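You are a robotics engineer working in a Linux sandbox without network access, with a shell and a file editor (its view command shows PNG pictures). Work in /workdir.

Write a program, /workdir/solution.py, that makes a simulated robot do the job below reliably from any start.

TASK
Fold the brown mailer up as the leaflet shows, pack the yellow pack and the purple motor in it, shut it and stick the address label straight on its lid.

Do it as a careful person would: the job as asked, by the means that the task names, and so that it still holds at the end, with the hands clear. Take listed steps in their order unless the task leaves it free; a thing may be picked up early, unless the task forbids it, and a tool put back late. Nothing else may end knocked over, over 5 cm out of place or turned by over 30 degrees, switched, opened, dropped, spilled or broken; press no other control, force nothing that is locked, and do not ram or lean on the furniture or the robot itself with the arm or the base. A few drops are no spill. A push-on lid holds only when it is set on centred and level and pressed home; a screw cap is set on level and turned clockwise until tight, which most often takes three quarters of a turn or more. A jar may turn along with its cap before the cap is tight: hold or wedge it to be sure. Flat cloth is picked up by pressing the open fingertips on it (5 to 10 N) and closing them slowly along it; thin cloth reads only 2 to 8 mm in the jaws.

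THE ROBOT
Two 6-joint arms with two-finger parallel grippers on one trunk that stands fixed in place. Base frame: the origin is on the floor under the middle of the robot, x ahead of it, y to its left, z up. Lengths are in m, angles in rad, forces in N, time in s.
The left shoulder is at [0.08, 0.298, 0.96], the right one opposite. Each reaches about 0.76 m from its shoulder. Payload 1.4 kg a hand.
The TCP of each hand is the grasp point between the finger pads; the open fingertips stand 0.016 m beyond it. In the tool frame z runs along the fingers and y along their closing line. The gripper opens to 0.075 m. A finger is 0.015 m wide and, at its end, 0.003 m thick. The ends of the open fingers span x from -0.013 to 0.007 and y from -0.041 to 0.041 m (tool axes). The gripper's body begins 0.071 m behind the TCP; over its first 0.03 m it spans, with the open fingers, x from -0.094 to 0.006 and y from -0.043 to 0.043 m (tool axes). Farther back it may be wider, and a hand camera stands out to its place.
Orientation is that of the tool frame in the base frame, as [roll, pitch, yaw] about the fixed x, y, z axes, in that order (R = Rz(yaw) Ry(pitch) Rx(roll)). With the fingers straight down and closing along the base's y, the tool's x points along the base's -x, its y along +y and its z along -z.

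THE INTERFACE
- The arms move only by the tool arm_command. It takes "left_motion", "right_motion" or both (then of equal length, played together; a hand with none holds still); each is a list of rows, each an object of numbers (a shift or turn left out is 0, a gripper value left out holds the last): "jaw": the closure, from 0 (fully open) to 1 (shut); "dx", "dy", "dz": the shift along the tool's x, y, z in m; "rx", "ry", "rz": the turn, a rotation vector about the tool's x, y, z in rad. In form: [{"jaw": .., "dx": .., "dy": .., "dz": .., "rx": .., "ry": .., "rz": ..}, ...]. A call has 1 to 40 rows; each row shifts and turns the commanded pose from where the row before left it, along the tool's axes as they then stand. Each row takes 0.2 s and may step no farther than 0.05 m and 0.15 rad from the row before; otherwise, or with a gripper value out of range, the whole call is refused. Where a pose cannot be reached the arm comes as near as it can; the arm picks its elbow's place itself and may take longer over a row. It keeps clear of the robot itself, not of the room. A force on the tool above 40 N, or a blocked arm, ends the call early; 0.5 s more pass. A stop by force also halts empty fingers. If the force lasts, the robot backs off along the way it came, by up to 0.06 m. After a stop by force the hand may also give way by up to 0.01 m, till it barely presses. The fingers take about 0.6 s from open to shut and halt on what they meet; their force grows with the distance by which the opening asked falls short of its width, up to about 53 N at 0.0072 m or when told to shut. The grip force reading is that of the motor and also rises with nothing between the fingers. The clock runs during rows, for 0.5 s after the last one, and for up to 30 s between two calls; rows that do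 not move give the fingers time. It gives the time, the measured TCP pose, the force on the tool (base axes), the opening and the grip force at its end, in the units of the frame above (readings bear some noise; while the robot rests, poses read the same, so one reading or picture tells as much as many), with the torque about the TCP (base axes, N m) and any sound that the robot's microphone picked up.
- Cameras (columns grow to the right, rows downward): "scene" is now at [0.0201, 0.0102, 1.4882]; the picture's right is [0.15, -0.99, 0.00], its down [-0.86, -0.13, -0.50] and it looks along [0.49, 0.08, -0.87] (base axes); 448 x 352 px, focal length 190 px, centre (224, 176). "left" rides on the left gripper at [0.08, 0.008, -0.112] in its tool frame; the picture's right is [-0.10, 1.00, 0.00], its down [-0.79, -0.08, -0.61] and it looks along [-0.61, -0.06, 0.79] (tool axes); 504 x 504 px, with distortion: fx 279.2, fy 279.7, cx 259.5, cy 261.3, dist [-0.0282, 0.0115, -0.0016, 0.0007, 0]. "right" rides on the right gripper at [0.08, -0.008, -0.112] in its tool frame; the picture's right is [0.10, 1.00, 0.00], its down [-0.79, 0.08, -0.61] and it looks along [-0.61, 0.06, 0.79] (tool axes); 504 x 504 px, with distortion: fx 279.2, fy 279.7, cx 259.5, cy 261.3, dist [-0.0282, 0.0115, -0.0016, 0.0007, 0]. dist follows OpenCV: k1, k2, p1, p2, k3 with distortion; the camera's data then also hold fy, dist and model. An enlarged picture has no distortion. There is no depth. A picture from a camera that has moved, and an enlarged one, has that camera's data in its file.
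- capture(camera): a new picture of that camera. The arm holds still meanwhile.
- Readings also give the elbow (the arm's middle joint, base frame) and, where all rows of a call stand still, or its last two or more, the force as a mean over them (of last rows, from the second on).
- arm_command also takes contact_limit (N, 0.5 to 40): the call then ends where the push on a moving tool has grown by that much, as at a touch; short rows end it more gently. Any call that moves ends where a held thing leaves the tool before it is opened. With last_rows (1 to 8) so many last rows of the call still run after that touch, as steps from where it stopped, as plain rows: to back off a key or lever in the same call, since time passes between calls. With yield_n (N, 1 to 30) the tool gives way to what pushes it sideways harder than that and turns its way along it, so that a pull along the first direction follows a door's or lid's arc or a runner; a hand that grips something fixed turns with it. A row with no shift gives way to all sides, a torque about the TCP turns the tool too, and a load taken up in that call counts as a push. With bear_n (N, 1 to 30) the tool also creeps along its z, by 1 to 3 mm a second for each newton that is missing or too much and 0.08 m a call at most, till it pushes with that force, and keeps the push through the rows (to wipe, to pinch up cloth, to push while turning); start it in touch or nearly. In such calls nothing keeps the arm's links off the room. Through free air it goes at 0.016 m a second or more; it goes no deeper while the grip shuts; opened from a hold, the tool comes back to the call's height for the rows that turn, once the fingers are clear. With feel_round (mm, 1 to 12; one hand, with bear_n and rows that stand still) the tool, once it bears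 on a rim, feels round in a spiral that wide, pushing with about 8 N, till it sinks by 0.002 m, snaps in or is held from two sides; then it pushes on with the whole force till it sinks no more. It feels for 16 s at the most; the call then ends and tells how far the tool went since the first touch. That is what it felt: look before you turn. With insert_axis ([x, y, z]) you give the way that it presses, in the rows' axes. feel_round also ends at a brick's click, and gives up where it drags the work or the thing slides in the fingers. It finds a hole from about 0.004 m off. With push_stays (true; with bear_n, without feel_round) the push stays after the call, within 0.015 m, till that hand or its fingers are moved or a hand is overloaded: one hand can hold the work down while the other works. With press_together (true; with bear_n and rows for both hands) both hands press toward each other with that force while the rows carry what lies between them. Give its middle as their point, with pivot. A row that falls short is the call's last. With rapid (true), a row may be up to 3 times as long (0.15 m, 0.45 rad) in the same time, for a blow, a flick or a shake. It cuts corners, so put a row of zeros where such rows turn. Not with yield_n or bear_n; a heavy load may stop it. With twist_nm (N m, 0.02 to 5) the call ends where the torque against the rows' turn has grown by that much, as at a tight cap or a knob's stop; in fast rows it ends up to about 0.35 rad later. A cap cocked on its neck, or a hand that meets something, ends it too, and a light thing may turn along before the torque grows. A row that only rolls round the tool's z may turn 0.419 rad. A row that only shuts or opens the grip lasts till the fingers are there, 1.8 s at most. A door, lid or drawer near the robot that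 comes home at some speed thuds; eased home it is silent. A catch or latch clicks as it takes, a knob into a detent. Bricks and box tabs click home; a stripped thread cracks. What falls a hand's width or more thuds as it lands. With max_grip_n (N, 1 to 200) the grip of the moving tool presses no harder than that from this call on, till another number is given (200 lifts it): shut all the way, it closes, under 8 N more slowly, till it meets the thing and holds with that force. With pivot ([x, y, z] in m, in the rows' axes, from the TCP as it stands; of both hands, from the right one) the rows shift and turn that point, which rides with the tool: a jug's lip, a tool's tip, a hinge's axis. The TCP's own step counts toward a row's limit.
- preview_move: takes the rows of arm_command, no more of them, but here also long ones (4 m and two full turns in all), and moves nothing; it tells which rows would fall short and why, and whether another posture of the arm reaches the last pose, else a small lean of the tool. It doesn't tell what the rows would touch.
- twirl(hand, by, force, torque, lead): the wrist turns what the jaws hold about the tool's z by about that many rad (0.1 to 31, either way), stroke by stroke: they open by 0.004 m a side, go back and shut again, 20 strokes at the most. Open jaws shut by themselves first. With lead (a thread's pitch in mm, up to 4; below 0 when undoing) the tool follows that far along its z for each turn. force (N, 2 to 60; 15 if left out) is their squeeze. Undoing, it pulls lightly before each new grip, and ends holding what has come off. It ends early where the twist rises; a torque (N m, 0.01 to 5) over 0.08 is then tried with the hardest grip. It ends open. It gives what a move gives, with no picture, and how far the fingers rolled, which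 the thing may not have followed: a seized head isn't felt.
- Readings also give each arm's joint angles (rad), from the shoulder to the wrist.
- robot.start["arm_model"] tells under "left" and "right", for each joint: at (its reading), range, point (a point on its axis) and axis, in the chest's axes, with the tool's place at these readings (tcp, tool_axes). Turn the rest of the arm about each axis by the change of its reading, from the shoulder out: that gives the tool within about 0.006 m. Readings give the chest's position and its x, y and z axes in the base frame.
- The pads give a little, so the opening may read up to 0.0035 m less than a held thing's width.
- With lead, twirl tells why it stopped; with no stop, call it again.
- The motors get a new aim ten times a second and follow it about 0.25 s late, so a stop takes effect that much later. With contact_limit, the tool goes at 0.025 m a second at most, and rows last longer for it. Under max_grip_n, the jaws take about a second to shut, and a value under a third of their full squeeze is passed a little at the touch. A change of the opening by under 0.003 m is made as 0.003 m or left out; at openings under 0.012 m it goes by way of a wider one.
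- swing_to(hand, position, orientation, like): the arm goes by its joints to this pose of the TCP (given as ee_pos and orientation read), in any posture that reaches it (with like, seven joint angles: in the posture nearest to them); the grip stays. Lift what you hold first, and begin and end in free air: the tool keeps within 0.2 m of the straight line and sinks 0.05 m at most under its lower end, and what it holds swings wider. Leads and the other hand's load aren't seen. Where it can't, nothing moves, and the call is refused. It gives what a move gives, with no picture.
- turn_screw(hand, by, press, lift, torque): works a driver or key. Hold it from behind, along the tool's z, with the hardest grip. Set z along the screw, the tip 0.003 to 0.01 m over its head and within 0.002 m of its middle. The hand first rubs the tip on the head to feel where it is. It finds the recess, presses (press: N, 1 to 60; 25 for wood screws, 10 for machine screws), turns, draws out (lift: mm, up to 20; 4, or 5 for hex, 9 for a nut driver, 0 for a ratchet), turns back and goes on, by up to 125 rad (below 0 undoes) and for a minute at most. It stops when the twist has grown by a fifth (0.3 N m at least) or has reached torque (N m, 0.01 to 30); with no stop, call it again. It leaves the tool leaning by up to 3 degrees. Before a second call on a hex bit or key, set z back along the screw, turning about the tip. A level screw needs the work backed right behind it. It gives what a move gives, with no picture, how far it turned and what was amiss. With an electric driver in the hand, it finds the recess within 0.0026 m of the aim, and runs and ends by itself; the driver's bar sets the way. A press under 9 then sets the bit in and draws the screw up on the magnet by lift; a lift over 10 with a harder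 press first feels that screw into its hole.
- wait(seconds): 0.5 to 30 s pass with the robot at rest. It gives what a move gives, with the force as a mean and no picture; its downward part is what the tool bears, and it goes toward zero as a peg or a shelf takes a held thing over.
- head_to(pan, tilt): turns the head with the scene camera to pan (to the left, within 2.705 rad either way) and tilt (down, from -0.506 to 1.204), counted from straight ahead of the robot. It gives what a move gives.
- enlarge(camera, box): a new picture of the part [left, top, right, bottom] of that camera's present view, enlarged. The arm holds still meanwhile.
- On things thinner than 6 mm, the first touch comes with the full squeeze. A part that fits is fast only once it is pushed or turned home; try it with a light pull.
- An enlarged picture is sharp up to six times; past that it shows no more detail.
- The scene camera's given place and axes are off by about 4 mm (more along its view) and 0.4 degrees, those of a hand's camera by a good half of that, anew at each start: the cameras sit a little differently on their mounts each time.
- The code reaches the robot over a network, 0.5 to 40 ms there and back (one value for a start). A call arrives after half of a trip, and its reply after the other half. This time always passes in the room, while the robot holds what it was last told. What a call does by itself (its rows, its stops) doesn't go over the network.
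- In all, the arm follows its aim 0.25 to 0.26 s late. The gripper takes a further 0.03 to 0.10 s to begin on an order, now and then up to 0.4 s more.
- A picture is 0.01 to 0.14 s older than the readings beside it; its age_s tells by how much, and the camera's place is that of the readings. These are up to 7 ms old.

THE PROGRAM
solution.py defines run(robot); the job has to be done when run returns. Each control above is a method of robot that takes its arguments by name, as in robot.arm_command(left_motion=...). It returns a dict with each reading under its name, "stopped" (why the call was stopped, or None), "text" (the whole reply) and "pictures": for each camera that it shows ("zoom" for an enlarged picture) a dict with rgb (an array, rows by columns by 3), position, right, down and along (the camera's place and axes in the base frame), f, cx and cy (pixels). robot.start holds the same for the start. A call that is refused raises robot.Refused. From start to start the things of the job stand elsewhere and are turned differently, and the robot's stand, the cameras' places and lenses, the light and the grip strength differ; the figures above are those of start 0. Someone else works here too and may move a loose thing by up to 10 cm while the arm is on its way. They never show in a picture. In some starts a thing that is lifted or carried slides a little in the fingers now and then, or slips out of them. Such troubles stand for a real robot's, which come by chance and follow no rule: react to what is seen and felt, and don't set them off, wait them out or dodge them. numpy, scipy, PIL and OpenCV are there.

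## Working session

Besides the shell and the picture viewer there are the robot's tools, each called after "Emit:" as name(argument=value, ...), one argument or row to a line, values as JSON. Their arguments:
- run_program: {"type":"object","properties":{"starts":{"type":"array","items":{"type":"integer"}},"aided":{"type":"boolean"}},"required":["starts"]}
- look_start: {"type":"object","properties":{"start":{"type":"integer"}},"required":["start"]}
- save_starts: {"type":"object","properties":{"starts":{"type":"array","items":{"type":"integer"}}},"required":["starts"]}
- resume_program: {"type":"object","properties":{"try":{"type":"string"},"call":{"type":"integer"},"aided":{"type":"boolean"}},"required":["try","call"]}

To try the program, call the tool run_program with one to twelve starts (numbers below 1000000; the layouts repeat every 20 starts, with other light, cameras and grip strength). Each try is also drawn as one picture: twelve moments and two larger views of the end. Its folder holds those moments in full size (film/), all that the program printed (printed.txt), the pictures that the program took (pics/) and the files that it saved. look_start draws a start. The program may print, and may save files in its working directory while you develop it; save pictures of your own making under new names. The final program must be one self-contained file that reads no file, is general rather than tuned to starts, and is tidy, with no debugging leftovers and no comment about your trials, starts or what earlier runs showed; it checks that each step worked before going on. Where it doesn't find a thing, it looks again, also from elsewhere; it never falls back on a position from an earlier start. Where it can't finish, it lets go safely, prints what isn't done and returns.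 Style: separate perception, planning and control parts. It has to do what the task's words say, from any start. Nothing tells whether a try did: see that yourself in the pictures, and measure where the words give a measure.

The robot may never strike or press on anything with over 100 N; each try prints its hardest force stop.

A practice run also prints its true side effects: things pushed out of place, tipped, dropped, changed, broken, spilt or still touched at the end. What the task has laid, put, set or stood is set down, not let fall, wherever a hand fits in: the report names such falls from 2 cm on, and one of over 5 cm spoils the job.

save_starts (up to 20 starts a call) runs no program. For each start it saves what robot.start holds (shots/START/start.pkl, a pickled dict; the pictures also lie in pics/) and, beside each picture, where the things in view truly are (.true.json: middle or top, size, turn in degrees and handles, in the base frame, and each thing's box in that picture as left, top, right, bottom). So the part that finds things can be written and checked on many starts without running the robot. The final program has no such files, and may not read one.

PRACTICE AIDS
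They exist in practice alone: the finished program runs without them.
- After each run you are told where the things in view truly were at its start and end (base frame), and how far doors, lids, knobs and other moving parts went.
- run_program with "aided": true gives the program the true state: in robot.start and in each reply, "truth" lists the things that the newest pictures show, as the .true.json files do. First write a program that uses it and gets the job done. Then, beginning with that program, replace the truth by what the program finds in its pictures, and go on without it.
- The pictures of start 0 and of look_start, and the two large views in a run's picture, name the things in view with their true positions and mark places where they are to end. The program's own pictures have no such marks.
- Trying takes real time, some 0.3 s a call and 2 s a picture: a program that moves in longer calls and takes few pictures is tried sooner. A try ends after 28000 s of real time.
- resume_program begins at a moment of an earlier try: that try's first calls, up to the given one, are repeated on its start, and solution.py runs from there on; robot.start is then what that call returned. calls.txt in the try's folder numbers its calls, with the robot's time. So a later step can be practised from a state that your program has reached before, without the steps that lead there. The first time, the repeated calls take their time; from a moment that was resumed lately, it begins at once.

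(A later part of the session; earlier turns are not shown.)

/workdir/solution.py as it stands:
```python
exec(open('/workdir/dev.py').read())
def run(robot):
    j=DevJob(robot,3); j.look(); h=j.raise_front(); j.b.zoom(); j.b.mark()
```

```bash
cd /workdir; cat src/a_geom.py src/b_arm.py src/c_box.py
```

```text
import numpy as np
import cv2
from scipy.ndimage import map_coordinates
from scipy.optimize import least_squares
from scipy.spatial.transform import Rotation

HANDS = ("left", "right")
X, Y, Z = np.eye(3)
rad = np.radians


# ======================================================================================
# Geometry
# ======================================================================================
def other_than(hand):
    return HANDS[hand == "left"]


def unit(v):
    v = np.asarray(v, float)
    return v / np.linalg.norm(v)


def cross(a, b):
    return np.array([a[1] * b[2] - a[2] * b[1], a[2] * b[0] - a[0] * b[2], a[0] * b[1] - a[1] * b[0]])


def rot(turn):
    """Rotation matrix of a rotation vector, or of a stack of them."""
    turn = np.asarray(turn, float)
    return cv2.Rodrigues(turn)[0] if turn.ndim == 1 else Rotation.from_rotvec(turn).as_matrix()


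def rotvec(R):
    w = 0.5 * np.array([R[2, 1] - R[1, 2], R[0, 2] - R[2, 0], R[1, 0] - R[0, 1]])
    s, c = np.sqrt(w @ w), 0.5 * (R[0, 0] + R[1, 1] + R[2, 2] - 1)
    if c < -0.9:
        return Rotation.from_matrix(R).as_rotvec()
    return w if s < 1e-9 else w * np.arctan2(s, c) / s


def dot(a, b):
    return (a * b).sum(-1)


def vec(x, y, z):
    return np.stack(np.broadcast_arrays(x, y, z), -1).astype(float)


def turned(R, v):
    return (R @ np.asarray(v, float)[..., None])[..., 0]


def pose(p=(0, 0, 0), R=np.eye(3)):
    """A 4 x 4 pose, or a stack of them."""
    T = np.zeros(np.broadcast_shapes(np.shape(p)[:-1], np.shape(R)[:-2]) + (4, 4))
    T[..., :3, :3], T[..., :3, 3], T[..., 3, 3] = R, p, 1
    return T


def twist(x):
    """Pose of a shift followed by a rotation vector."""
    return pose(x[:3], rot(x[3:6]))


def inv(T):
    R = np.swapaxes(T[..., :3, :3], -1, -2)
    return pose(-turned(R, T[..., :3, 3]), R)


def apply(T, P):
    """Points carried by a pose; a stack of poses gives a stack of point sets."""
    P = np.asarray(P, float)
    if P.ndim == 1:
        return T[..., :3, :3] @ P + T[..., :3, 3]
    return P @ np.swapaxes(T[..., :3, :3], -1, -2) + T[..., None, :3, 3]


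def turn_about(point, turn):
    R = rot(turn)
    return pose(point - R @ point, R)


def shifted(T, d):
    return pose(T[..., :3, 3] + d, T[..., :3, :3])


def blend(A, B, s, point=(0, 0, 0)):
    """The pose a share s of the way from A to B, with the given tool point going straight."""
    R = A[:3, :3] @ rot(s * rotvec(A[:3, :3].T @ B[:3, :3]))
    return pose((1 - s) * apply(A, point) + s * apply(B, point) - R @ point, R)


def axes(z, x=None, y=None):
    """Tool axes with the fingers along z and the tool's x (or y) as near as can be to the given way."""
    z = unit(z)
    x = cross(y, z) if x is None else np.asarray(x, float)
    x = unit(x - z * (x @ z))
    return np.column_stack([x, cross(z, x), z])


def wrap(a):
    return (a + np.pi) % (2 * np.pi) - np.pi


def yaw_of(T):
    return np.arctan2(T[1, 0], T[0, 0])


def sin(degrees):
    return np.sin(rad(degrees))


def cos(degrees):
    return np.cos(rad(degrees))


def aim(heading, tilt, roll):
    """Tool axes, fingers down: the tool's x toward `roll`, then the tips swung toward `heading` (degrees)."""
    upright = np.stack([vec(cos(roll), sin(roll), 0), vec(sin(roll), -cos(roll), 0), vec(0, 0, -1 + 0 * roll)], -1)
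    return rot(vec(sin(heading) * rad(tilt), -cos(heading) * rad(tilt), 0)) @ upright


DOWN = aim(0, 0, 180)


# ======================================================================================
# Arm model
# ======================================================================================
JOINTS = [0, 1, 3, 4, 5, 6]
SHOULDER_OUT, UPPER_ARM, FOREARM, FOREARM_BEND, WRIST = 0.02, 0.264, 0.2522, 0.2402, 0.074
TCP_FROM_WRIST = np.array([0.044, 0, 0.1663])
LINK_MASS = np.array([0, 1.4, 1.0, 0.45, 0.4, 0.75])
JOINT_FLEX = rad([0, 0.05, 0.06, 0.4, 0.6, 0.3])      # rad per N m, beyond the encoders
JOINT_STIFFNESS = np.array([80.0, 80.0, 80.0, 10.0, 10.0, 10.0])


class Arm:
    """Kinematics of one arm: as its motors read it, and as it truly stands after calibration.

    All methods take one pose or set of joint angles, or a stack of them."""

    def __init__(self, start, hand):
        model = start["arm_model"][hand]
        self.hand, self.side = hand, 1.0 if hand == "left" else -1.0
        self.range = np.array(model["range"])[JOINTS]
        self.base = np.r_[model["point"][0][:2], model["point"][1][2]] + start["chest position"]
        self.set_errors(np.zeros(18))

    def set_errors(self, x):
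        """x: six joint offsets, the twist of the arm's foot and that of its camera on the mount."""
        self.errors = np.array(x)
        foot = pose(self.base - 0.041 * Z)
        self.offset, self.foot, self.mount = self.errors[:6], foot @ twist(x[6:12]) @ inv(foot), twist(x[12:18])

    def chain(self, q):
        """Tool pose, joint points and joint axes at these joint angles."""
        q, s = np.moveaxis(np.asarray(q, float), -1, 0)[..., None], self.side
        out = np.cos(q[0]) * X - s * np.sin(q[0]) * Y
        across = np.cross(Z, out)
        along = lambda pitch: np.sin(pitch) * out + np.cos(pitch) * Z
        shoulder = self.base + SHOULDER_OUT * out
        elbow = shoulder + UPPER_ARM * along(q[1])
        knuckle = elbow + FOREARM * along(q[1] + q[2] - FOREARM_BEND)
        ahead, below = along(q[1] + q[2] + q[3]), along(q[1] + q[2] + q[3] + np.pi / 2)
        wrist = knuckle + WRIST * ahead
        z = np.sin(q[4]) * ahead - s * np.cos(q[4]) * across
        x = np.cos(q[5]) * below - s * np.sin(q[5]) * np.cross(z, below)
        R = np.stack([x, np.cross(z, x), z], -1)
        points = np.stack([self.base + 0 * out, shoulder, elbow, knuckle, wrist, wrist], -2)
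        spins = np.stack([0 * out - s * Z, across, across, across, -s * below, -s * z], -2)
        return pose(wrist + R @ TCP_FROM_WRIST, R), points, spins

    def solve(self, T):
        """Joint angles of the bare chain for a pose; out of reach, the elbow's lies under its range."""
        s, x, z = self.side, T[..., :3, 0], T[..., :3, 2]
        wrist = T[..., :3, 3] - T[..., :3, :3] @ TCP_FROM_WRIST - self.base
        yaw = np.arctan2(wrist[..., 1], wrist[..., 0])
        out = np.cos(yaw)[..., None] * X + np.sin(yaw)[..., None] * Y
        pitch = np.arctan2(-z[..., 2], dot(z, out)) + np.pi / 2
        pitch = np.where(pitch < 0, pitch + 2 * np.pi, pitch)
        below = np.cos(pitch)[..., None] * out - np.sin(pitch)[..., None] * Z
        r, h = dot(wrist, out) - SHOULDER_OUT - WRIST * np.sin(pitch), wrist[..., 2] - WRIST * np.cos(pitch)
        c = (r * r + h * h - UPPER_ARM ** 2 - FOREARM ** 2) / (2 * UPPER_ARM * FOREARM)
        bend = np.arccos(np.clip(c, -1, 1))
        q1 = np.arctan2(r, h) - np.arctan2(FOREARM * np.sin(bend), UPPER_ARM + FOREARM * np.cos(bend))
        q2 = bend + FOREARM_BEND - np.maximum(c - 1, 0) * 10
        return np.stack([-s * yaw, q1, q2, pitch - q1 - q2, np.arccos(np.clip(-s * dot(z, np.cross(Z, out)), -1, 1)),
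                         np.arctan2(-s * dot(x, np.cross(z, below)), dot(x, below))], -1)

    def sag(self, q):
        """How far the links' weight bends each joint beyond its reading."""
        T, P, A = self.chain(q)
        com = np.concatenate([P[..., :1, :], (P[..., 1:5, :] + P[..., 2:, :]) / 2,
                              (T @ [-0.044, 0, -0.09, 1])[..., None, :3]], -2)
        beyond = np.triu(np.ones((6, 6))) * LINK_MASS
        lever = beyond @ com - beyond.sum(1)[:, None] * P
        return JOINT_FLEX * 9.81 * (A[..., 1] * lever[..., 0] - A[..., 0] * lever[..., 1])

    def true_pose(self, q):
        return self.foot @ self.chain(q + self.offset + self.sag(q))[0]

    def joints_for(self, T):
        """Motor readings at which the tool truly stands at T."""
        q = self.solve(inv(self.foot) @ T) - self.offset
        return q - self.sag(q - self.sag(q))

    def slack(self, q):
        """How far, in rad, these joint angles lie inside the range in which the arm works well."""
        low = np.maximum(self.range[:, 0], [-2, -0.15, 0.55, -2, 0.3, -3])
        high = np.minimum(self.range[:, 1], [2, 2, 2.8, 2, np.pi - 0.3, 3])
        return np.minimum(q - low, high - q).min(-1)

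    def torques(self, q, force, point):
        """Joint torques with which the tool pushes with this force at a tool point."""
        T, P, A = self.chain(q + self.offset)
        reach = (turned(T[..., :3, :3], point) + T[..., :3, 3])[..., None, :] - P
        return turned(np.cross(A, reach), force)

    def lead(self, q, force, point):
        """How far the motors' aim must lead for such a push."""
        return self.torques(q, force, point) * (1 / JOINT_STIFFNESS + JOINT_FLEX)


# ======================================================================================
# The mailer: its panels, in the frame of its base (x to the right, y to the lid, z up)
# ======================================================================================
CARD = 0.003
HINGES = {"base": None, "front": ("base", (0, -0.0515, 0), -X), "back": ("base", (0, 0.0515, 0), X),
          "lid": ("back", (0, 0.1165, 0), X), "tuck": ("lid", (0, 0.216, 0), X)}


def both_halves(half):
    return np.array(half + [(-u, v) for u, v in half[::-1]])


OUTLINES = {"base": both_halves([(0.083, -0.0515), (0.083, 0.0515)]),
            "front": both_halves([(0.080, -0.1165), (0.080, -0.0515)]),
            "back": both_halves([(0.080, 0.0515), (0.080, 0.1165)]),
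            "lid": both_halves([(0.0724, 0.1165), (0.0724, 0.216)]),
            "tuck": both_halves([(0.068, 0.216), (0.067, 0.255), (0.062, 0.269), (0.050, 0.275)])}
EAR = np.array([(0.080, 0.0545), (0.1272, 0.0545), (0.1272, 0.099), (0.103, 0.1135), (0.080, 0.1135)])
for side, tag in ((-1, "L"), (1, "R")):
    for name, parent, crease, outline in (
            ("front_ear", "front", 0.080, EAR * (1, -1)), ("back_ear", "back", 0.080, EAR),
            ("outer", "base", 0.083, [(0.083, -0.053), (0.148, -0.053), (0.148, 0.053), (0.083, 0.053)]),
            ("top", "outer" + tag, 0.148, [(0.148, -0.049), (0.155, -0.049), (0.155, 0.049), (0.148, 0.049)]),
            ("inner", "top" + tag, 0.155, [(0.155, -0.049), (0.2182, -0.0455), (0.2182, 0.0455), (0.155, 0.049)]),
            ("wing", "lid", 0.0724, [(0.0724, 0.118), (0.095, 0.124), (0.115, 0.140), (0.128, 0.162), (0.128, 0.19),
                                     (0.0724, 0.209)])):
        HINGES[name + tag] = (parent, (side * crease, 0, 0), -side * Y)
        OUTLINES[name + tag] = np.array(outline) * (side, 1)


def panel_pose(name, angles):
    """Carries points of the flat blank to where they lie on this panel at these fold angles (degrees)."""
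    if name == "base":
        return np.eye(4)
    parent, point, axis = HINGES[name]
    return panel_pose(parent, angles) @ turn_about(np.array(point), axis * rad(angles.get(name, 0.0)))


def inside_outline(outline, P, margin=0.0):
    edge = np.roll(outline, -1, 0) - outline
    normal = np.c_[edge[:, 1], -edge[:, 0]] / np.linalg.norm(edge, axis=1)[:, None]
    normal *= np.sign(dot(normal, outline - outline.mean(0)))[:, None]
    return (P[..., :2] @ normal.T - dot(normal, outline)).max(-1) < margin


def spread_over(outline, gap=0.009):
    """Points along the rim of a panel and over its face."""
    rim = [np.linspace(a, b, int(np.linalg.norm(b - a) / gap) + 1, endpoint=False)
           for a, b in zip(outline, np.roll(outline, -1, 0))]
    grid = np.stack(np.meshgrid(*[np.arange(a, b, 1.6 * gap) for a, b in zip(outline.min(0), outline.max(0))]), -1)
    P = np.vstack(rim + [grid[inside_outline(outline, grid, -0.006)]])
    return np.c_[P, np.zeros(len(P))]


PANEL_POINTS = {name: spread_over(outline) for name, outline in OUTLINES.items()}
```

```bash
cd /workdir; cat src/d_clear.py src/e_plan.py src/f_ctrl.py
```

```text
# ======================================================================================
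# Planning: room for the arms
# ======================================================================================
TIP = np.array([0, 0, 0.016])
FULL_OPENING, FINGER_END, FINGER_LENGTH, FINGER_SPREAD, FINGER_WEDGE = 0.075, 0.003, 0.087, 0.93, 0.30
# Balls that cover the wrist and the forearm: how far along the link from the knuckle, how far off it, radius.
WRIST_BALLS = np.array([(0.076, -0.004, 0.032), (0.069, 0.077, 0.03), (0.04, 0.045, 0.028)])
FOREARM_BALLS = np.array([(-0.005, 0, 0.046), (0.04, 0.012, 0.037), (0.088, 0.028, 0.052), (0.14, 0.03, 0.046),
                          (0.19, 0.02, 0.048), (0.243, 0.019, 0.072)])
BALL_RADIUS = np.r_[WRIST_BALLS[:, 2], FOREARM_BALLS[:, 2]]
TRUNK_FRONT, TRUNK_TOP = 0.17, 0.865
PLENTY = 0.03


def hand_room(P, opening, tips_may_touch=True):
    """Room between points (in the tool frame) and the hand."""
    P = P.astype(np.float32)
    x, y, s = P[..., 0], np.abs(P[..., 1]), 0.016 - P[..., 2]
    across = y - np.float32(opening / 2)
    finger = np.maximum(np.maximum(np.maximum(-s, s - FINGER_LENGTH), x - 0.007),
                        np.maximum((-0.01 - FINGER_SPREAD * s - x) * 0.73,
                                   np.maximum((across - FINGER_END - FINGER_WEDGE * s) * 0.96, -across)))
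    if tips_may_touch:
        finger += np.clip(0.014 - 0.3 * s, 0, 0.014) * (1 + np.maximum(finger, 0) / 0.004)
    body = np.maximum(np.maximum(np.abs(x + 0.044) - 0.05, y - 0.044), np.abs(s - 0.102) - 0.015)
    housing = np.maximum(np.hypot(x + 0.044, y) - 0.032, np.abs(s - 0.16) - 0.05)
    camera = np.sqrt((x - 0.082) ** 2 + y * y + (s - 0.132) ** 2) - 0.026
    stalk = np.maximum(np.hypot(y, s - 0.136) - 0.012, np.abs(x - 0.03) - 0.05)
    return np.minimum(np.minimum(finger, body), np.minimum(np.minimum(housing, camera), stalk))


def finger_corners(opening, s):
    """The outer corners of both fingers, s behind their ends."""
    return [(0.007 - k * (0.017 + FINGER_SPREAD * s), sign * (opening / 2 + FINGER_END + FINGER_WEDGE * s), 0.016 - s)
            for k in (0, 1) for sign in (-1, 1)]


def hand_points(opening):
    """Points on the surface of a hand, in the tool frame."""
    P = [p for s in (0, 0.02, 0.04, 0.06, 0.08) for p in finger_corners(opening, s)]
    P += [(x, y, z) for x in (-0.094, -0.044, 0.006) for y in (-0.044, 0, 0.044) for z in (-0.071, -0.101)]
    P += [(0.032 * cos(a) - 0.044, 0.032 * sin(a), z) for a in range(0, 360, 60) for z in (-0.13, -0.17)]
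    P += [(0.082 + 0.017 * a, 0.02 * b, -0.116 + 0.017 * c) for a in (-1, 1) for b in (-1, 1) for c in (-1, 1)]
    return np.array(P + [(0.02, 0, -0.12), (0.05, 0, -0.12)])


class Limb:
    """An arm and its hand at a stack of joint angles: where it truly is, or where the robot takes it to be."""

    def __init__(self, arm, q, opening, truly=True):
        self.q, self.opening = q, opening
        foot = arm.foot if truly else np.eye(4)
        T, P, A = arm.chain(q + arm.offset * truly)
        self.T = foot @ T
        elbow, knuckle, wrist, across = P[:, 2], P[:, 3], P[:, 4], A[:, 1]
        ahead, back = (wrist - knuckle) / WRIST, (elbow - knuckle) / FOREARM
        self.balls = apply(foot, knuckle[:, None] + np.hstack([
            WRIST_BALLS[:, :2] @ np.stack([ahead, np.cross(ahead, across)], 1),
            FOREARM_BALLS[:, :2] @ np.stack([back, np.cross(across, back)], 1)]))
        self.points = apply(self.T, hand_points(opening))

    def room_to_points(self, P, tips_may_touch=True):
        if not len(P):
            return np.full(len(self.q), PLENTY)
        balls = self.balls
        apart = dot(balls, balls)[..., None] - 2 * balls @ P.T + dot(P, P)
        return np.minimum(hand_room(apply(inv(self.T), P), self.opening, tips_may_touch).min(-1),
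                          (np.sqrt(np.abs(apart.min(-1))) - BALL_RADIUS).min(-1))

    def room_to_floor(self, z):
        tips = np.clip(0.02 - 0.4 * (TIP[2] - hand_points(self.opening)[:, 2]), 0, 1)
        return np.minimum((self.points[..., 2] + tips).min(-1), (self.balls[..., 2] - BALL_RADIUS).min(-1)) - z

    def room_to_trunk(self):
        away = lambda P: np.hypot(np.maximum(P[..., 0] - TRUNK_FRONT, 0), np.maximum(P[..., 2] - TRUNK_TOP, 0))
        return np.minimum(away(self.points).min(-1), (away(self.balls) - BALL_RADIUS)[:, :5].min(-1))

    def room_to_limb(self, other):
        apart = self.balls[:, :, None] - other.balls[:, None]
        room = [(np.sqrt(dot(apart, apart)) - BALL_RADIUS - BALL_RADIUS[:, None]).min((1, 2))]
        for a, b in ((self, other), (other, self)):
            into = inv(a.T)
            room += [hand_room(apply(into, b.points), a.opening, False).min(-1) + 0.004,
                     (hand_room(apply(into, b.balls), a.opening, False) - BALL_RADIUS).min(-1)]
        return np.min(room, 0) - 0.002

    def pierces(self, panel, outline):
        """Whether a finger goes through the panel that lies at this pose."""
        into = inv(panel) @ self.T
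        a, b = (apply(into, finger_corners(self.opening, s)) for s in (0.012, FINGER_LENGTH))
        share = a[..., 2] / (a[..., 2] - b[..., 2] + 1e-12)
        return ((share > 0) & (share < 1) & inside_outline(outline, a + share[..., None] * (b - a), -0.002)).any(-1)


def block_points(T, size, gap=0.016):
    """Points on the sides and the top of a block whose middle is at pose T."""
    grid = np.stack(np.meshgrid(*[np.linspace(-0.5, 0.5, int(s / gap) + 2) for s in size]), -1).reshape(-1, 3)
    return apply(T, grid[(np.abs(grid[:, :2]).max(1) > 0.499) | (grid[:, 2] > 0.499)] * size)


class Scene:
    """What is known of the workplace: the mailer's pose and fold angles, and the blocks around it."""

    def __init__(self, box, angles, blocks, floor):
        self.box, self.angles, self.blocks, self.floor = box, dict(angles), dict(blocks), floor

    def but(self, box=None, **angles):
        return Scene(self.box if box is None else box, {**self.angles, **angles}, self.blocks, self.floor)

    def panel(self, name):
        return self.box @ panel_pose(name, self.angles)

    def room(self, limb, touched=(), tips_may_touch=True):
        """Room of a limb to all but the other arm; the fingers may lie against the touched things."""
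        room = np.minimum(limb.room_to_floor(self.floor), limb.room_to_trunk())
        near, apart = [np.zeros((0, 3))], [np.zeros((0, 3))]
        for name, P in PANEL_POINTS.items():
            panel = self.panel(name)
            P = apply(panel, P)
            P = P[P[:, 2] > self.floor + 0.004]
            (near if name in touched else apart).append(P)
            if len(P) and name not in touched:
                room = np.where(limb.pierces(panel, OUTLINES[name]), np.minimum(room, -0.005), room)
        apart += [block_points(*block) for name, block in self.blocks.items() if name not in touched]
        room = np.minimum(room, limb.room_to_points(np.vstack(apart), tips_may_touch))
        return np.minimum(room, limb.room_to_points(np.vstack(near)) + 0.012)


# ======================================================================================
# Planning: hand poses for a piece of work, and routes between them
# ======================================================================================
class Way:
    """A place for a point of the tool, the tool's axes, the jaws' opening and the push, in the base frame."""

    def __init__(self, T, opening=0.0, point=TIP, force=(0, 0, 0)):
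        self.T, self.opening, self.point, self.force = T, opening, np.asarray(point, float), np.asarray(force, float)

    def pushing(self, force):
        return Way(self.T, self.opening, self.point, force)

    def opened(self, opening):
        return Way(self.T, opening, self.point, self.force)

    def moved(self, shift):
        return Way(shifted(self.T, shift), self.opening, self.point)

    def backed(self, distance):
        return self.moved(-distance * self.T[..., :3, 2])


def way(frame, place, R, opening=0.0, point=TIP, force=(0, 0, 0)):
    """A Way that is given in another frame."""
    return Way(frame @ pose(np.asarray(place) - turned(R, point), R), opening, point, turned(frame[:3, :3], force))


class Stage:
    """One moment of a piece of work: the scene then, the hands' ways and what their fingers touch."""

    def __init__(self, scene, ways, touched=()):
        self.scene, self.ways, self.touched = scene, ways, touched


def leeway(arms, stages, count):
    """For each of `count` candidates, the least room (m) that the arms have during these stages."""
    least, joints = np.full(count, PLENTY), {}
    for stage in stages:
        for hand, w in stage.ways.items():
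            if w not in joints:
                arm = arms[hand]
                q = np.broadcast_to(arm.solve(inv(arm.foot) @ w.T) - arm.offset, (count, 6))
                joints[w] = [q, q + arm.lead(q, w.force, w.point) if w.force.any() else q]
                least = np.minimum(least, 0.06 * np.min([arm.slack(q) for q in joints[w]], 0))
    total = least.copy()
    for stage in stages:
        alive = np.flatnonzero(least >= min(-0.004, np.sort(least)[-min(count, 30)]))
        limbs = {hand: [Limb(arms[hand], q[alive], w.opening, truly) for q, truly in zip(joints[w], (True, False))]
                 for hand, w in stage.ways.items()}
        room = [stage.scene.room(limb[0], stage.touched) for limb in limbs.values()]
        room += [limb[-1].room_to_trunk() for limb in limbs.values()]
        if len(limbs) == 2:
            room += [a.room_to_limb(b) for a, b in zip(limbs["left"], limbs["right"])]
        room = np.minimum(np.min(room, 0), PLENTY)
        least[alive] = np.minimum(least[alive], room)
        total[alive] += room
    return least, total / (len(stages) + 1)


def choose(arms, stages_of, ranges, liked=None, rounds=6, count=250):
    """The values in these ranges at which the stages leave the arms the most room, that room and their merit."""
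    rng = np.random.default_rng(0)
    low, high = np.array(list(ranges.values()), float).T
    values = rng.uniform(low, high, (2 * count, len(low)))
    for turn in range(rounds):
        given = dict(zip(ranges, values.T))
        least, mean = leeway(arms, stages_of(**given), len(values))
        merit = np.minimum(least, 0.015) + 0.2 * mean + (liked(**given) if liked else 0)
        best = np.argsort(-merit)[:12]
        found = dict(zip(ranges, values[best[0]])), least[best[0]], merit[best[0]]
        step = rng.normal(size=(count, len(low))) * (high - low) * 0.14 * 0.7 ** turn
        values = np.vstack([values[best], np.clip(values[rng.choice(best, count)] + step, low, high)])
    return found


JOINT_REACH = np.array([0.45, 0.45, 0.4, 0.3, 0.22, 0.15])     # m of hand travel per rad, roughly


def joint_line(a, b, step=0.025):
    return np.linspace(a, b, int(np.linalg.norm((b - a) * JOINT_REACH) / step) + 2)


def route(arm, scene, start, goal, opening, other, load=None):
    """Joint angles that lead from start to goal clear of the scene and the other limb, or None."""
    def room(q):
        limb = Limb(arm, q, opening)
        least = np.minimum(scene.room(limb, tips_may_touch=False), limb.room_to_limb(other))
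        return np.minimum(least, limb.points[..., 2].min(-1) - scene.floor - (load or 0))

    ends = room(np.array([start, goal]))

    def free(q):
        wanted = 0.02
        for end, there in zip((start, goal), ends):
            wanted = np.minimum(wanted, there - 0.002 + 0.12 * np.linalg.norm((q - end) * JOINT_REACH, axis=1))
        return room(q) >= wanted

    def joined(a, b):
        return free(joint_line(a, b)).all()

    if joined(start, goal):
        return [goal]
    rng = np.random.default_rng(0)
    trees = [[[start]], [[goal]]]
    for spread in (0.08, 0.12, 0.16, 0.2, 0.25, 0.3):
        vias = start + rng.uniform(size=(400, 1)) * (goal - start) + rng.normal(size=(400, 6)) * spread / JOINT_REACH / 2
        vias = vias[arm.slack(vias) > 0.05]
        vias = vias[free(vias)]
        detour = sum(np.linalg.norm((vias - end) * JOINT_REACH, axis=1) for end in (start, goal))
        for via in vias[np.argsort(detour)][:25]:
            paths = []
            for tree in trees:
                nearest = sorted(tree[1:], key=lambda path: np.linalg.norm((path[-1] - via) * JOINT_REACH))[:2]
                paths.append(next((path + [via] for path in tree[:1] + nearest if joined(path[-1], via)), None))
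                tree += [paths[-1]] if paths[-1] else []
            if all(paths):
                return paths[0][1:] + paths[1][-2::-1]
    return None


# ======================================================================================
# Control: moving the hands
# ======================================================================================
class Trouble(Exception):
    """A step did not go as planned."""


class Hands:
    """Turns ways into the robot's rows, allowing for the arms' errors and softness."""

    def __init__(self, robot, arms):
        self.robot, self.arms, self.reading = robot, arms, robot.start
        self.commanded, self.way, self.bias = {}, {}, {}
        for hand in HANDS:
            self.take_as_it_stands(hand, self.opening(hand))

    def call(self, control, **arguments):
        reply = getattr(self.robot, control)(**arguments)
        if "left_ee_pos" in reply:
            self.reading = reply
        return reply

    def joints(self, hand):
        return np.array(self.reading[hand + "_joint angles"])[JOINTS]

    def opening(self, hand):
        return float(self.reading[hand + "_opening"])

    def pose(self, hand):
        arm, q, w = self.arms[hand], self.joints(hand), self.way.get(hand)
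        return arm.true_pose(q - JOINT_FLEX * arm.torques(q, w.force, w.point) if w else q)

    def limb(self, hand):
        return Limb(self.arms[hand], self.joints(hand)[None], self.opening(hand))

    def miss(self, hand):
        """From where the tool's working point should be to where it is."""
        w = self.way[hand]
        return apply(self.pose(hand), w.point) - apply(w.T, w.point)

    def take_as_it_stands(self, hand, opening):
        turn = Rotation.from_euler("xyz", self.reading[hand + "_orientation"]).as_matrix()
        self.commanded[hand] = pose(self.reading[hand + "_ee_pos"], turn)
        self.way[hand], self.bias[hand] = Way(self.pose(hand), opening), np.zeros(3)

    def _row(self, hand, q, opening):
        if self.arms[hand].slack(q) < -0.05:
            raise Trouble(f"the {hand} hand cannot reach")
        step = inv(self.commanded[hand]) @ self.arms[hand].chain(q)[0]
        step = np.r_[step[:3, 3], rotvec(step[:3, :3])]
        step *= min(1, 0.049 / (np.linalg.norm(step[:3]) + 1e-9), 0.148 / (np.linalg.norm(step[3:]) + 1e-9))
        self.commanded[hand] = self.commanded[hand] @ twist(step)
        return dict(zip(("dx", "dy", "dz", "rx", "ry", "rz"), step.tolist()),
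                    jaw=float(np.clip(1 - opening / FULL_OPENING, 0, 1)))

    def _play(self, rows, **options):
        count = max(map(len, rows.values()))
        for first in range(0, count, 40):
            reply = self.call("arm_command", **options, **{
                hand + "_motion": (own + [{}] * count)[first:min(first + 40, count)] for hand, own in rows.items()})
            if reply["stopped"] or "out of reach" in reply["text"]:
                for hand in rows:
                    self.take_as_it_stands(hand, self.way[hand].opening)
                raise Trouble(reply["stopped"] or reply["text"].split("out of reach")[1][:150])

    def go(self, ways, step=0.03, **options):
        """Takes each hand through its list of ways; the hands pass their n-th ways together."""
        rows = {hand: [] for hand in ways}
        before = dict(self.commanded), dict(self.way)
        try:
            for k in range(max(map(len, ways.values()))):
                legs = {hand: (self.way[hand], own[k]) for hand, own in ways.items() if k < len(own)}
                count = max(self._rows_needed(a, b, step) for a, b in legs.values())
                for hand, (a, b) in legs.items():
                    arm = self.arms[hand]
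                    for share in np.arange(1, count + 1) / count:
                        q = arm.joints_for(shifted(blend(a.T, b.T, share, b.point), self.bias[hand]))
                        lead = (1 - share) * arm.lead(q, a.force, a.point) + share * arm.lead(q, b.force, b.point)
                        rows[hand].append(self._row(hand, q + lead, b.opening))
                    self.way[hand] = b
        except Trouble:
            self.commanded, self.way = before
            raise
        self._play(rows, **options)

    @staticmethod
    def _rows_needed(a, b, step):
        return int(np.ceil(max(0.5, np.linalg.norm(apply(a.T, b.point) - apply(b.T, b.point)) / step,
                               np.linalg.norm(a.T[:3, 3] - b.T[:3, 3]) / 0.035, np.linalg.norm(a.force - b.force) / 3,
                               np.linalg.norm(rotvec(a.T[:3, :3].T @ b.T[:3, :3])) / 0.12,
                               abs(a.opening - b.opening) / 0.02) - 1e-6))

    def settle(self, hand, within=0.001):
        """In free air: aims past the way by what the joints' friction leaves."""
        for _ in range(3):
            miss = self.miss(hand)
            if np.linalg.norm(miss) < within or np.linalg.norm(self.bias[hand]) > 0.008:
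                return
            self.bias[hand] = self.bias[hand] - np.clip(miss, -0.004, 0.004)
            self.go({hand: [self.way[hand]]})

    def _joint_path(self, hand, goal, scene, other, load):
        """Joint angles, a row apart, that take a hand to a way through free air."""
        arm = self.arms[hand]
        q, there = arm.solve(self.commanded[hand]), arm.joints_for(goal.T)
        vias = route(arm, scene, q, there, goal.opening, other, load) if arm.slack(there) > -0.04 else None
        if vias is None:
            return None
        path = []
        for via in vias:
            T = arm.chain(np.linspace(q, via, 100))[0]
            steps = inv(T[:-1]) @ T[1:]
            rows = np.r_[0, np.cumsum(np.maximum(np.linalg.norm(steps[:, :3, 3], axis=1) / 0.047,
                                                 Rotation.from_matrix(steps[:, :3, :3]).magnitude() / 0.143))]
            shares = np.interp(np.linspace(0, rows[-1], int(rows[-1]) + 2), rows, np.linspace(0, 1, 100))[1:]
            path += [q + share * (via - q) for share in shares]
            q = via
        return np.array(path + [there])

    def travel(self, goals, scene, load=None):
        """Takes hands to their ways through free air: together where they keep apart, else one by one."""
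        for order in (list(goals), list(goals)[::-1]):
            limbs, paths = {hand: self.limb(hand) for hand in HANDS}, {}
            for hand in order:
                paths[hand] = self._joint_path(hand, goals[hand], scene, limbs[other_than(hand)], load)
                if paths[hand] is None:
                    break
                limbs[hand] = Limb(self.arms[hand], paths[hand][-1:], goals[hand].opening)
            else:
                break
        else:
            raise Trouble("no free route for the " + " and ".join(goals) + " hand")
        delay = 0
        while len(order) == 2 and delay < len(paths[order[0]]):
            time = np.arange(max(len(paths[order[0]]), len(paths[order[1]]) + delay))
            a, b = (Limb(self.arms[hand], paths[hand][np.clip(time - late, 0, len(paths[hand]) - 1)], FULL_OPENING)
                    for hand, late in zip(order, (0, delay)))
            room = a.room_to_limb(b)
            if room.min() >= min(0.03, room[0] - 0.002, room[-1] - 0.002):
                break
            delay += 3
        rows = {hand: [{}] * late + [self._row(hand, q, goals[hand].opening) for q in paths[hand]]
                for hand, late in zip(order, (0, delay))}
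        for hand in goals:
            self.way[hand], self.bias[hand] = goals[hand], np.zeros(3)
        self._play(rows)
```

```bash
cd /workdir; cat src/g_moves.py src/h_job.py; cat dry.py
```

```text
# ======================================================================================
# Planning: the ways of the fingertips, in the frame of the mailer
# ======================================================================================
TIP_HALF_WIDTH = 0.007
CREASE_TORQUE = 1.25       # N m for each metre of crease
BACK_CREASE = np.array([0, 0.0515, 0])


def rest_after(angle):
    """Where a crease comes to rest that has been bent this far."""
    return max(0.0, 0.535 * (angle - 11))


def tip_reach(R, direction, opening=0.0):
    """How far the fingertips stand out from their middle in a direction."""
    return TIP_HALF_WIDTH * np.abs(dot(R[..., 0], direction)) + (opening / 2 + FINGER_END) * np.abs(dot(R[..., 1], direction))


def pad(R, opening, direction):
    """The end of the pad that faces in this direction."""
    return vec(0, -np.sign(dot(R[..., 1], direction)) * opening / 2, TIP[2])


def facing(heading, tilt, lean, flip):
    """Tool axes with a pad toward the heading, the hand trailing by `tilt` and leaning aside by `lean`."""
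    return rot(vec(cos(heading), sin(heading), 0) * rad(lean)[..., None]) @ aim(heading, tilt, heading + 90 * flip)


def pressing(box, u, v, heading, tilt, roll, opening=0.0):
    """Fingertips set on the flat card."""
    R = aim(heading, tilt, roll)
    return way(box, vec(u, v, CARD / 2 + tip_reach(R, Z, opening)), R, opening)


def scooping(box, hinge, outward, length, angle, R, opening, squeeze=0.0, lift=0.0):
    """A pad against the free edge of a panel that has risen by this angle; it is carried by friction."""
    along, normal = cos(angle) * outward + sin(angle) * Z, cos(angle) * Z - sin(angle) * outward
    height = tip_reach(R, Z) - CARD / 2
    return way(box, hinge + length * along + height[..., None] * Z, R, opening, pad(R, opening, -outward),
               lift * normal - squeeze * along)


def sweeping(frame, place, R, push=0.0, side=1.0):
    """Shut fingertips against the outer face (side 1) or inner face (side -1) of a panel that lies at this frame."""
    R = np.swapaxes(frame[..., :3, :3], -1, -2) @ R
    off = CARD / 2 + tip_reach(R, Z)
    return way(frame, place - side * off[..., None] * Z, R, force=side * push * Z)


def pinching(frame, place, heading, flip, slant=0.0, opening=0.0):
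    """The jaws round a panel that lies at this frame, the fingers pointing along `heading` in its plane."""
    z = vec(cos(heading), sin(heading), 0)
    y = (np.sign(flip) + 0 * heading)[..., None] * Z
    R = rot(np.cross(Z, z) * rad(slant + 0 * heading)[..., None]) @ np.stack([np.cross(y, z), y, z], -1)
    return way(frame, place, R, opening)


# ======================================================================================
# The job, step by step
# ======================================================================================
class Job:
    def plan(self, what, stages_of, ranges_of, liked=None, hands=HANDS):
        """The working hand and the values with which a piece of work has the most room."""
        found = {hand: choose(self.arms, lambda **values: stages_of(hand, **values), ranges_of(hand),
                              liked and (lambda **values: liked(**values))) for hand in hands}
        hand = max(found, key=lambda hand: found[hand][2])
        values, self.room, _ = found[hand]
        self.best = hand, values
        if self.room < -0.003:
            raise Trouble("no room to " + what)
        return hand, values

    def home_bearing(self, hand):
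        """The direction from the mailer to an arm's foot, in the mailer's frame."""
        u, v, _ = apply(inv(self.scene.box), self.arms[hand].base)
        return np.degrees(np.arctan2(v, u))

    def stance(self, hand, prefix="", tilt=(0, 48)):
        """Ranges of heading, tilt and roll that suit an arm."""
        home = self.home_bearing(hand)
        return {prefix + "heading": (home + 50, home + 310), prefix + "tilt": tilt, prefix + "roll": (home - 125, home + 125)}

    def resting(self, hand):
        y = np.clip(self.scene.box[1, 3] + self.arms[hand].side * 0.33, -0.48, 0.52)
        return Way(pose([0.3, y, self.scene.floor + 0.19], DOWN), 0.02)

    def clear_view(self):
        away = [hand for hand in HANDS if np.linalg.norm(self.hands.pose(hand)[:3, 3] - self.resting(hand).T[:3, 3]) > 0.04]
        if away:
            self.hands.travel({hand: self.resting(hand) for hand in away}, self.scene)

    # ---- front wall ------------------------------------------------------------------
    def raise_front(self, top=58):
        """Pins the back wall and scoops the front edge up, so that the back crease takes a set; then takes the
        front wall in the jaws."""
        scene, box = self.scene, self.scene.box
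        tipped = lambda angle, **angles: scene.but(box @ turn_about(BACK_CREASE, -X * rad(angle)), back=angle, **angles)
        rest = rest_after(top) - 3

        def ways(hand, u, flip, tilt, lean, slant, skew, hold_u, hold_v, hold_heading, hold_tilt, hold_roll):
            def scoop(angle, load=1.0):
                R = facing(90, 9 + (tilt - 9) * np.clip((angle - 12) / 35, 0, 1), lean, np.sign(flip))
                return scooping(box, BACK_CREASE + vec(u, 0, 0), -Y, 0.168, angle, R, 0.03,
                                load * np.interp(angle, [20, 45], [6, 3.5]), load * min(angle / 8, 1.4))
            grip = pinching(tipped(rest).box, vec(u, -0.092, 0), 90 + skew, -flip, slant, 0.06)
            return scoop, grip, pressing(box, hold_u, hold_v, hold_heading, hold_tilt, hold_roll)

        def stages(hand, **values):
            scoop, grip, hold = ways(hand, **values)
            held = hold.pushing(-14 * Z)
            return [Stage(tipped(angle), {hand: w, other_than(hand): held}, ["front"]) for angle, w in
                    [(angle, scoop(angle)) for angle in (0, 20, top)] + [(rest, grip), (rest, grip.backed(0.04))]]

        hand, values = self.plan("raise the front wall", stages, lambda hand: dict(
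            u=(-0.06, 0.06), flip=(-1, 1), tilt=(9, 45), lean=(-35, 35), slant=(0, 32), skew=(-35, 35), hold_u=(-0.07, 0.07),
            hold_v=(0.08, 0.105), **self.stance(other_than(hand), "hold_")),
            lambda u, hold_u, lean, slant, skew, **_: -0.12 * abs(u - hold_u) - 0.01 * (abs(u) < 0.028)
            - 6e-5 * (abs(lean) + slant + abs(skew)))
        holder = other_than(hand)
        scoop, grip, hold = ways(hand, **values)
        forward = box[:3, 1]
        before = scoop(0, 0).moved(-0.009 * forward)
        self.hands.travel({holder: hold.moved(0.025 * Z), hand: before.moved(0.025 * Z)}, scene)
        self.hands.go({holder: [hold.moved(0.003 * Z), hold.pushing(-14 * Z), hold.pushing(-14 * Z - 2 * forward)],
                       hand: [before.moved(0.003 * Z), before.pushing(-3 * Z), scoop(0, 0).pushing(forward - 3 * Z),
                              scoop(0).pushing(6 * forward - 2 * Z)]}, step=0.012)
        self.note("scoop", "front back")
        self.hands.go({hand: [scoop(angle) for angle in (2, 5, 10)]}, step=0.006)
        self.note("10", "front back lid")
        self.hands.go({hand: [scoop(angle) for angle in np.linspace(20, top, 4)]}, step=0.015)
        self.note("top", "front back lid")
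        self.hands.go({hand: [scoop(angle, load) for angle, load in ((45, 0.6), (35, 0.3), (rest, 0))] + [grip.backed(0.045)],
                       holder: [hold.pushing(-14 * Z)]})
        self.note("rest", "front back lid")
        self.hands.go({hand: [grip, grip.opened(0), grip.opened(0)]})
        self.note("grip", "front back lid")
        self.hands.go({holder: [hold, hold.backed(0.04)]})
        self.scene = tipped(rest)
        return hand
"""kinematic dry run of solution.py: python3 dry.py START [run_dir call_mark_file]"""
import sys,os
exec(open('/workdir/dev.py').read())
class Mock:
    class Refused(Exception): pass
    def __init__(s,n,mark=None):
        s.start=pickle.load(open(f'/workdir/shots/{n}/start.pkl','rb')); s.A={h:Arm(s.start,h) for h in HANDS}
        if mark: m=pickle.load(open(mark,'rb')); s.start=dict(m[5],pictures=s.start['pictures']); s.T=dict(m[0])
        else: s.T={h:pose(s.start[h+'_ee_pos'],Rotation.from_euler('xyz',s.start[h+'_orientation']).as_matrix()) for h in HANDS}
        s.r={k:v for k,v in s.start.items() if k not in('truth','pictures')}; s.r.update(text='',stopped=None)
    def arm_command(s,left_motion=None,right_motion=None,**o):
        ms={h:m for h,m in (('left',left_motion),('right',right_motion)) if m}; s.r=dict(s.r)
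        n=len(next(iter(ms.values()))); assert 1<=n<=40 and all(len(m)==n for m in ms.values())
        for k in range(n):
            for h,m in ms.items():
                x=np.array([m[k].get(c,0) for c in ('dx','dy','dz','rx','ry','rz')],float); s.T[h]=s.T[h]@twist(x)
                if 'jaw' in m[k]: s.r[h+'_opening']=0.075*(1-m[k]['jaw'])
            L={h:Limb(s.A[h],s.A[h].solve(s.T[h])[None],s.r[h+'_opening']) for h in HANDS}
            g=min(L['left'].room_to_limb(L['right'])[0],*[l.room_to_trunk()[0] for l in L.values()])
            if g<0: print('GUARD? %.0f mm at t=%.1f'%(g*1000,s.r['t']))
        for h in ms:
            s.r[h+'_ee_pos']=s.T[h][:3,3].tolist(); s.r[h+'_orientation']=Rotation.from_matrix(s.T[h][:3,:3]).as_euler('xyz').tolist(); s.r[h+'_joint angles']=np.insert(s.A[h].solve(s.T[h]),2,0).tolist()
        s.r['t']+=0.2*n+0.5; return s.r
    def preview_move(s,**k): return dict(text="")
    def wait(s,seconds): return s.r
    def enlarge(s,**k): return dict(s.r,pictures={'zoom':s.start['pictures']['scene']})
    def capture(s,camera): return dict(s.r,pictures={camera:s.start['pictures'][camera]})
import runpy
m=Mock(int(sys.argv[1]),os.path.abspath(sys.argv[2]) if len(sys.argv)>2 else None); os.makedirs('/tmp/dry',exist_ok=True); os.chdir('/tmp/dry'); os.environ['DRY']='1'
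runpy.run_path('/workdir/solution.py')['run'](m); print('dry ok t=%.0f'%m.r['t'])
```

Emit:
run_program(
  starts=[3],
  aided=true,
)

```text
start 3: the program ran to its end; ended at 24 s after 10 calls; force stops 0; side effects: none; picture: runs/035_start3/film.png
truly, at the start (base frame, m): brown mailer middle [0.415, -0.01, 0.75], turned -90.0 degrees; yellow pack middle [0.58, 0.354, 0.762], turned -41.0 degrees; brown mailer inside top [0.419, -0.01, 0.752], turned -90.0 degrees; purple motor middle [0.569, 0.187, 0.767], turned 68.0 degrees; address label middle [0.418, -0.325, 0.824], turned -90.0 degrees; brown mailer left inner wall middle [0.415, 0.177, 0.75], turned to -0.0 degrees (shut 90.0, open 0.0); brown mailer left wall top middle [0.415, 0.142, 0.75], turned to -0.0 degrees (shut 90.0, open 0.0); brown mailer right front ear middle [0.332, -0.113, 0.75], turned to -0.0 degrees (shut 90.0, open 0.0); brown mailer left front ear middle [0.332, 0.093, 0.75], turned to -0.0 degrees (shut 90.0, open 0.0); brown mailer left outer wall middle [0.415, 0.106, 0.75], turned to -0.0 degrees (shut 90.0, open 0.0); brown mailer right wall top middle [0.415, -0.162, 0.75], turned to -0.0 degrees (shut 90.0, open 0.0); brown mailer right outer wall middle [0.415, -0.126, 0.75], turned to 0.0 degrees (shut 90.0, open 0.0); brown mailer right inner wall middle [0.415, -0.197, 0.75], turned to -0.0 degrees (shut 90.0, open 0.0); brown mailer front wall middle [0.331, -0.01, 0.75], turned to 0.0 degrees (shut 90.0, open 0.0); brown mailer left back ear middle [0.498, 0.093, 0.75], turned to 0.0 degrees (shut 90.0, open 0.0); brown mailer right back ear middle [0.498, -0.113, 0.75], turned to 0.0 degrees (shut 90.0, open 0.0)
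truly, at the end (base frame, m): brown mailer middle [0.415, -0.01, 0.75], turned -90.0 degrees; yellow pack middle [0.58, 0.354, 0.762], turned -41.0 degrees; brown mailer inside top [0.419, -0.01, 0.752], turned -90.0 degrees; purple motor middle [0.569, 0.187, 0.767], turned 68.0 degrees; address label middle [0.418, -0.325, 0.824], turned -90.0 degrees; brown mailer back wall middle [0.499, -0.01, 0.75], turned to -0.0 degrees (shut 90.0, open 0.0); parcel board middle [0.49, -0.01, 0.744], turned -90.0 degrees; brown mailer front wall middle [0.331, -0.01, 0.75], turned to -0.0 degrees (shut 90.0, open 0.0); brown mailer lid middle [0.581, -0.01, 0.751], turned to 0.0 degrees (shut 90.0, open 0.0); brown mailer right front ear middle [0.332, -0.113, 0.75], turned to -0.0 degrees (shut 90.0, open 0.0); brown mailer left back ear middle [0.498, 0.093, 0.751], turned to 0.0 degrees (shut 90.0, open 0.0); brown mailer right back ear middle [0.497, -0.113, 0.751], turned to 0.0 degrees (shut 90.0, open 0.0); brown mailer left lid wing middle [0.581, 0.086, 0.751], turned to 0.0 degrees (shut 90.0, open 0.0); brown mailer right lid wing middle [0.581, -0.106, 0.751], turned to 0.0 degrees (shut 90.0, open 0.0); brown mailer right outer wall middle [0.415, -0.126, 0.75], turned to 0.0 degrees (shut 90.0, open 0.0); brown mailer left outer wall middle [0.415, 0.106, 0.75], turned to 0.0 degrees (shut 90.0, open 0.0)
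truly, parts that move: brown mailer left inner wall turns from 90 (shut) to 0 (open) degrees: -0 at the start, -0 to -0 on the way, -0 at the end; brown mailer left wall top turns from 90 (shut) to 0 (open) degrees: -0 at the start, -0 to -0 on the way, -0 at the end; brown mailer right front ear turns from 90 (shut) to 0 (open) degrees: -0 at the start, -0 to -0 on the way, -0 at the end; brown mailer left front ear turns from 90 (shut) to 0 (open) degrees: -0 at the start, -0 to -0 on the way, -0 at the end; brown mailer left outer wall turns from 90 (shut) to 0 (open) degrees: -0 at the start, -0 to -0 on the way, 0 at the end; brown mailer right wall top turns from 90 (shut) to 0 (open) degrees: -0 at the start, -0 to -0 on the way, -0 at the end; brown mailer right outer wall turns from 90 (shut) to 0 (open) degrees: 0 at the start, 0 to 0 on the way, 0 at the end; brown mailer right inner wall turns from 90 (shut) to 0 (open) degrees: -0 at the start, -0 to -0 on the way, -0 at the end
look t=2  | 415 -10 -90.0 t0
plan raise the front wall right u=0.0329 flip=-1 tilt=30.3 lean=28.2 slant=32 skew=22.5 hold_u=0.0356 hold_v=0.0948 hold_heading=0.941 hold_tilt=42.4 hold_roll=-168 room 5 1.1s
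scoop back=-0 front=-0 | 415 -10 -90.0 t0 l err[-2, -3, 0] F[1, 1, 14] r err[-6, 38, 15] F[-1, 1, 0]
10 back=-0 front=-0 lid=0 | 415 -10 -90.0 t0 l err[-2, -3, 0] F[0, 1, 15] r err[-10, 43, 17] F[0, 0, -1]
top back=-0 front=-0 lid=0 | 415 -10 -90.0 t0 l err[-2, -3, 0] F[0, 1, 14] r err[6, 9, 0] F[1, -1, 0]
rest back=-0 front=-0 lid=0 | 415 -10 -90.0 t0 l err[-3, -2, -1] F[0, -2, 14] r err[1, 0, -2] F[0, 1, 0]
grip back=-0 front=-0 lid=0 | 415 -10 -90.0 t0 l err[-3, -2, -1] F[0, 0, 14] r err[1, 0, -1] F[1, -2, 1]
MARK  10 t=24
```

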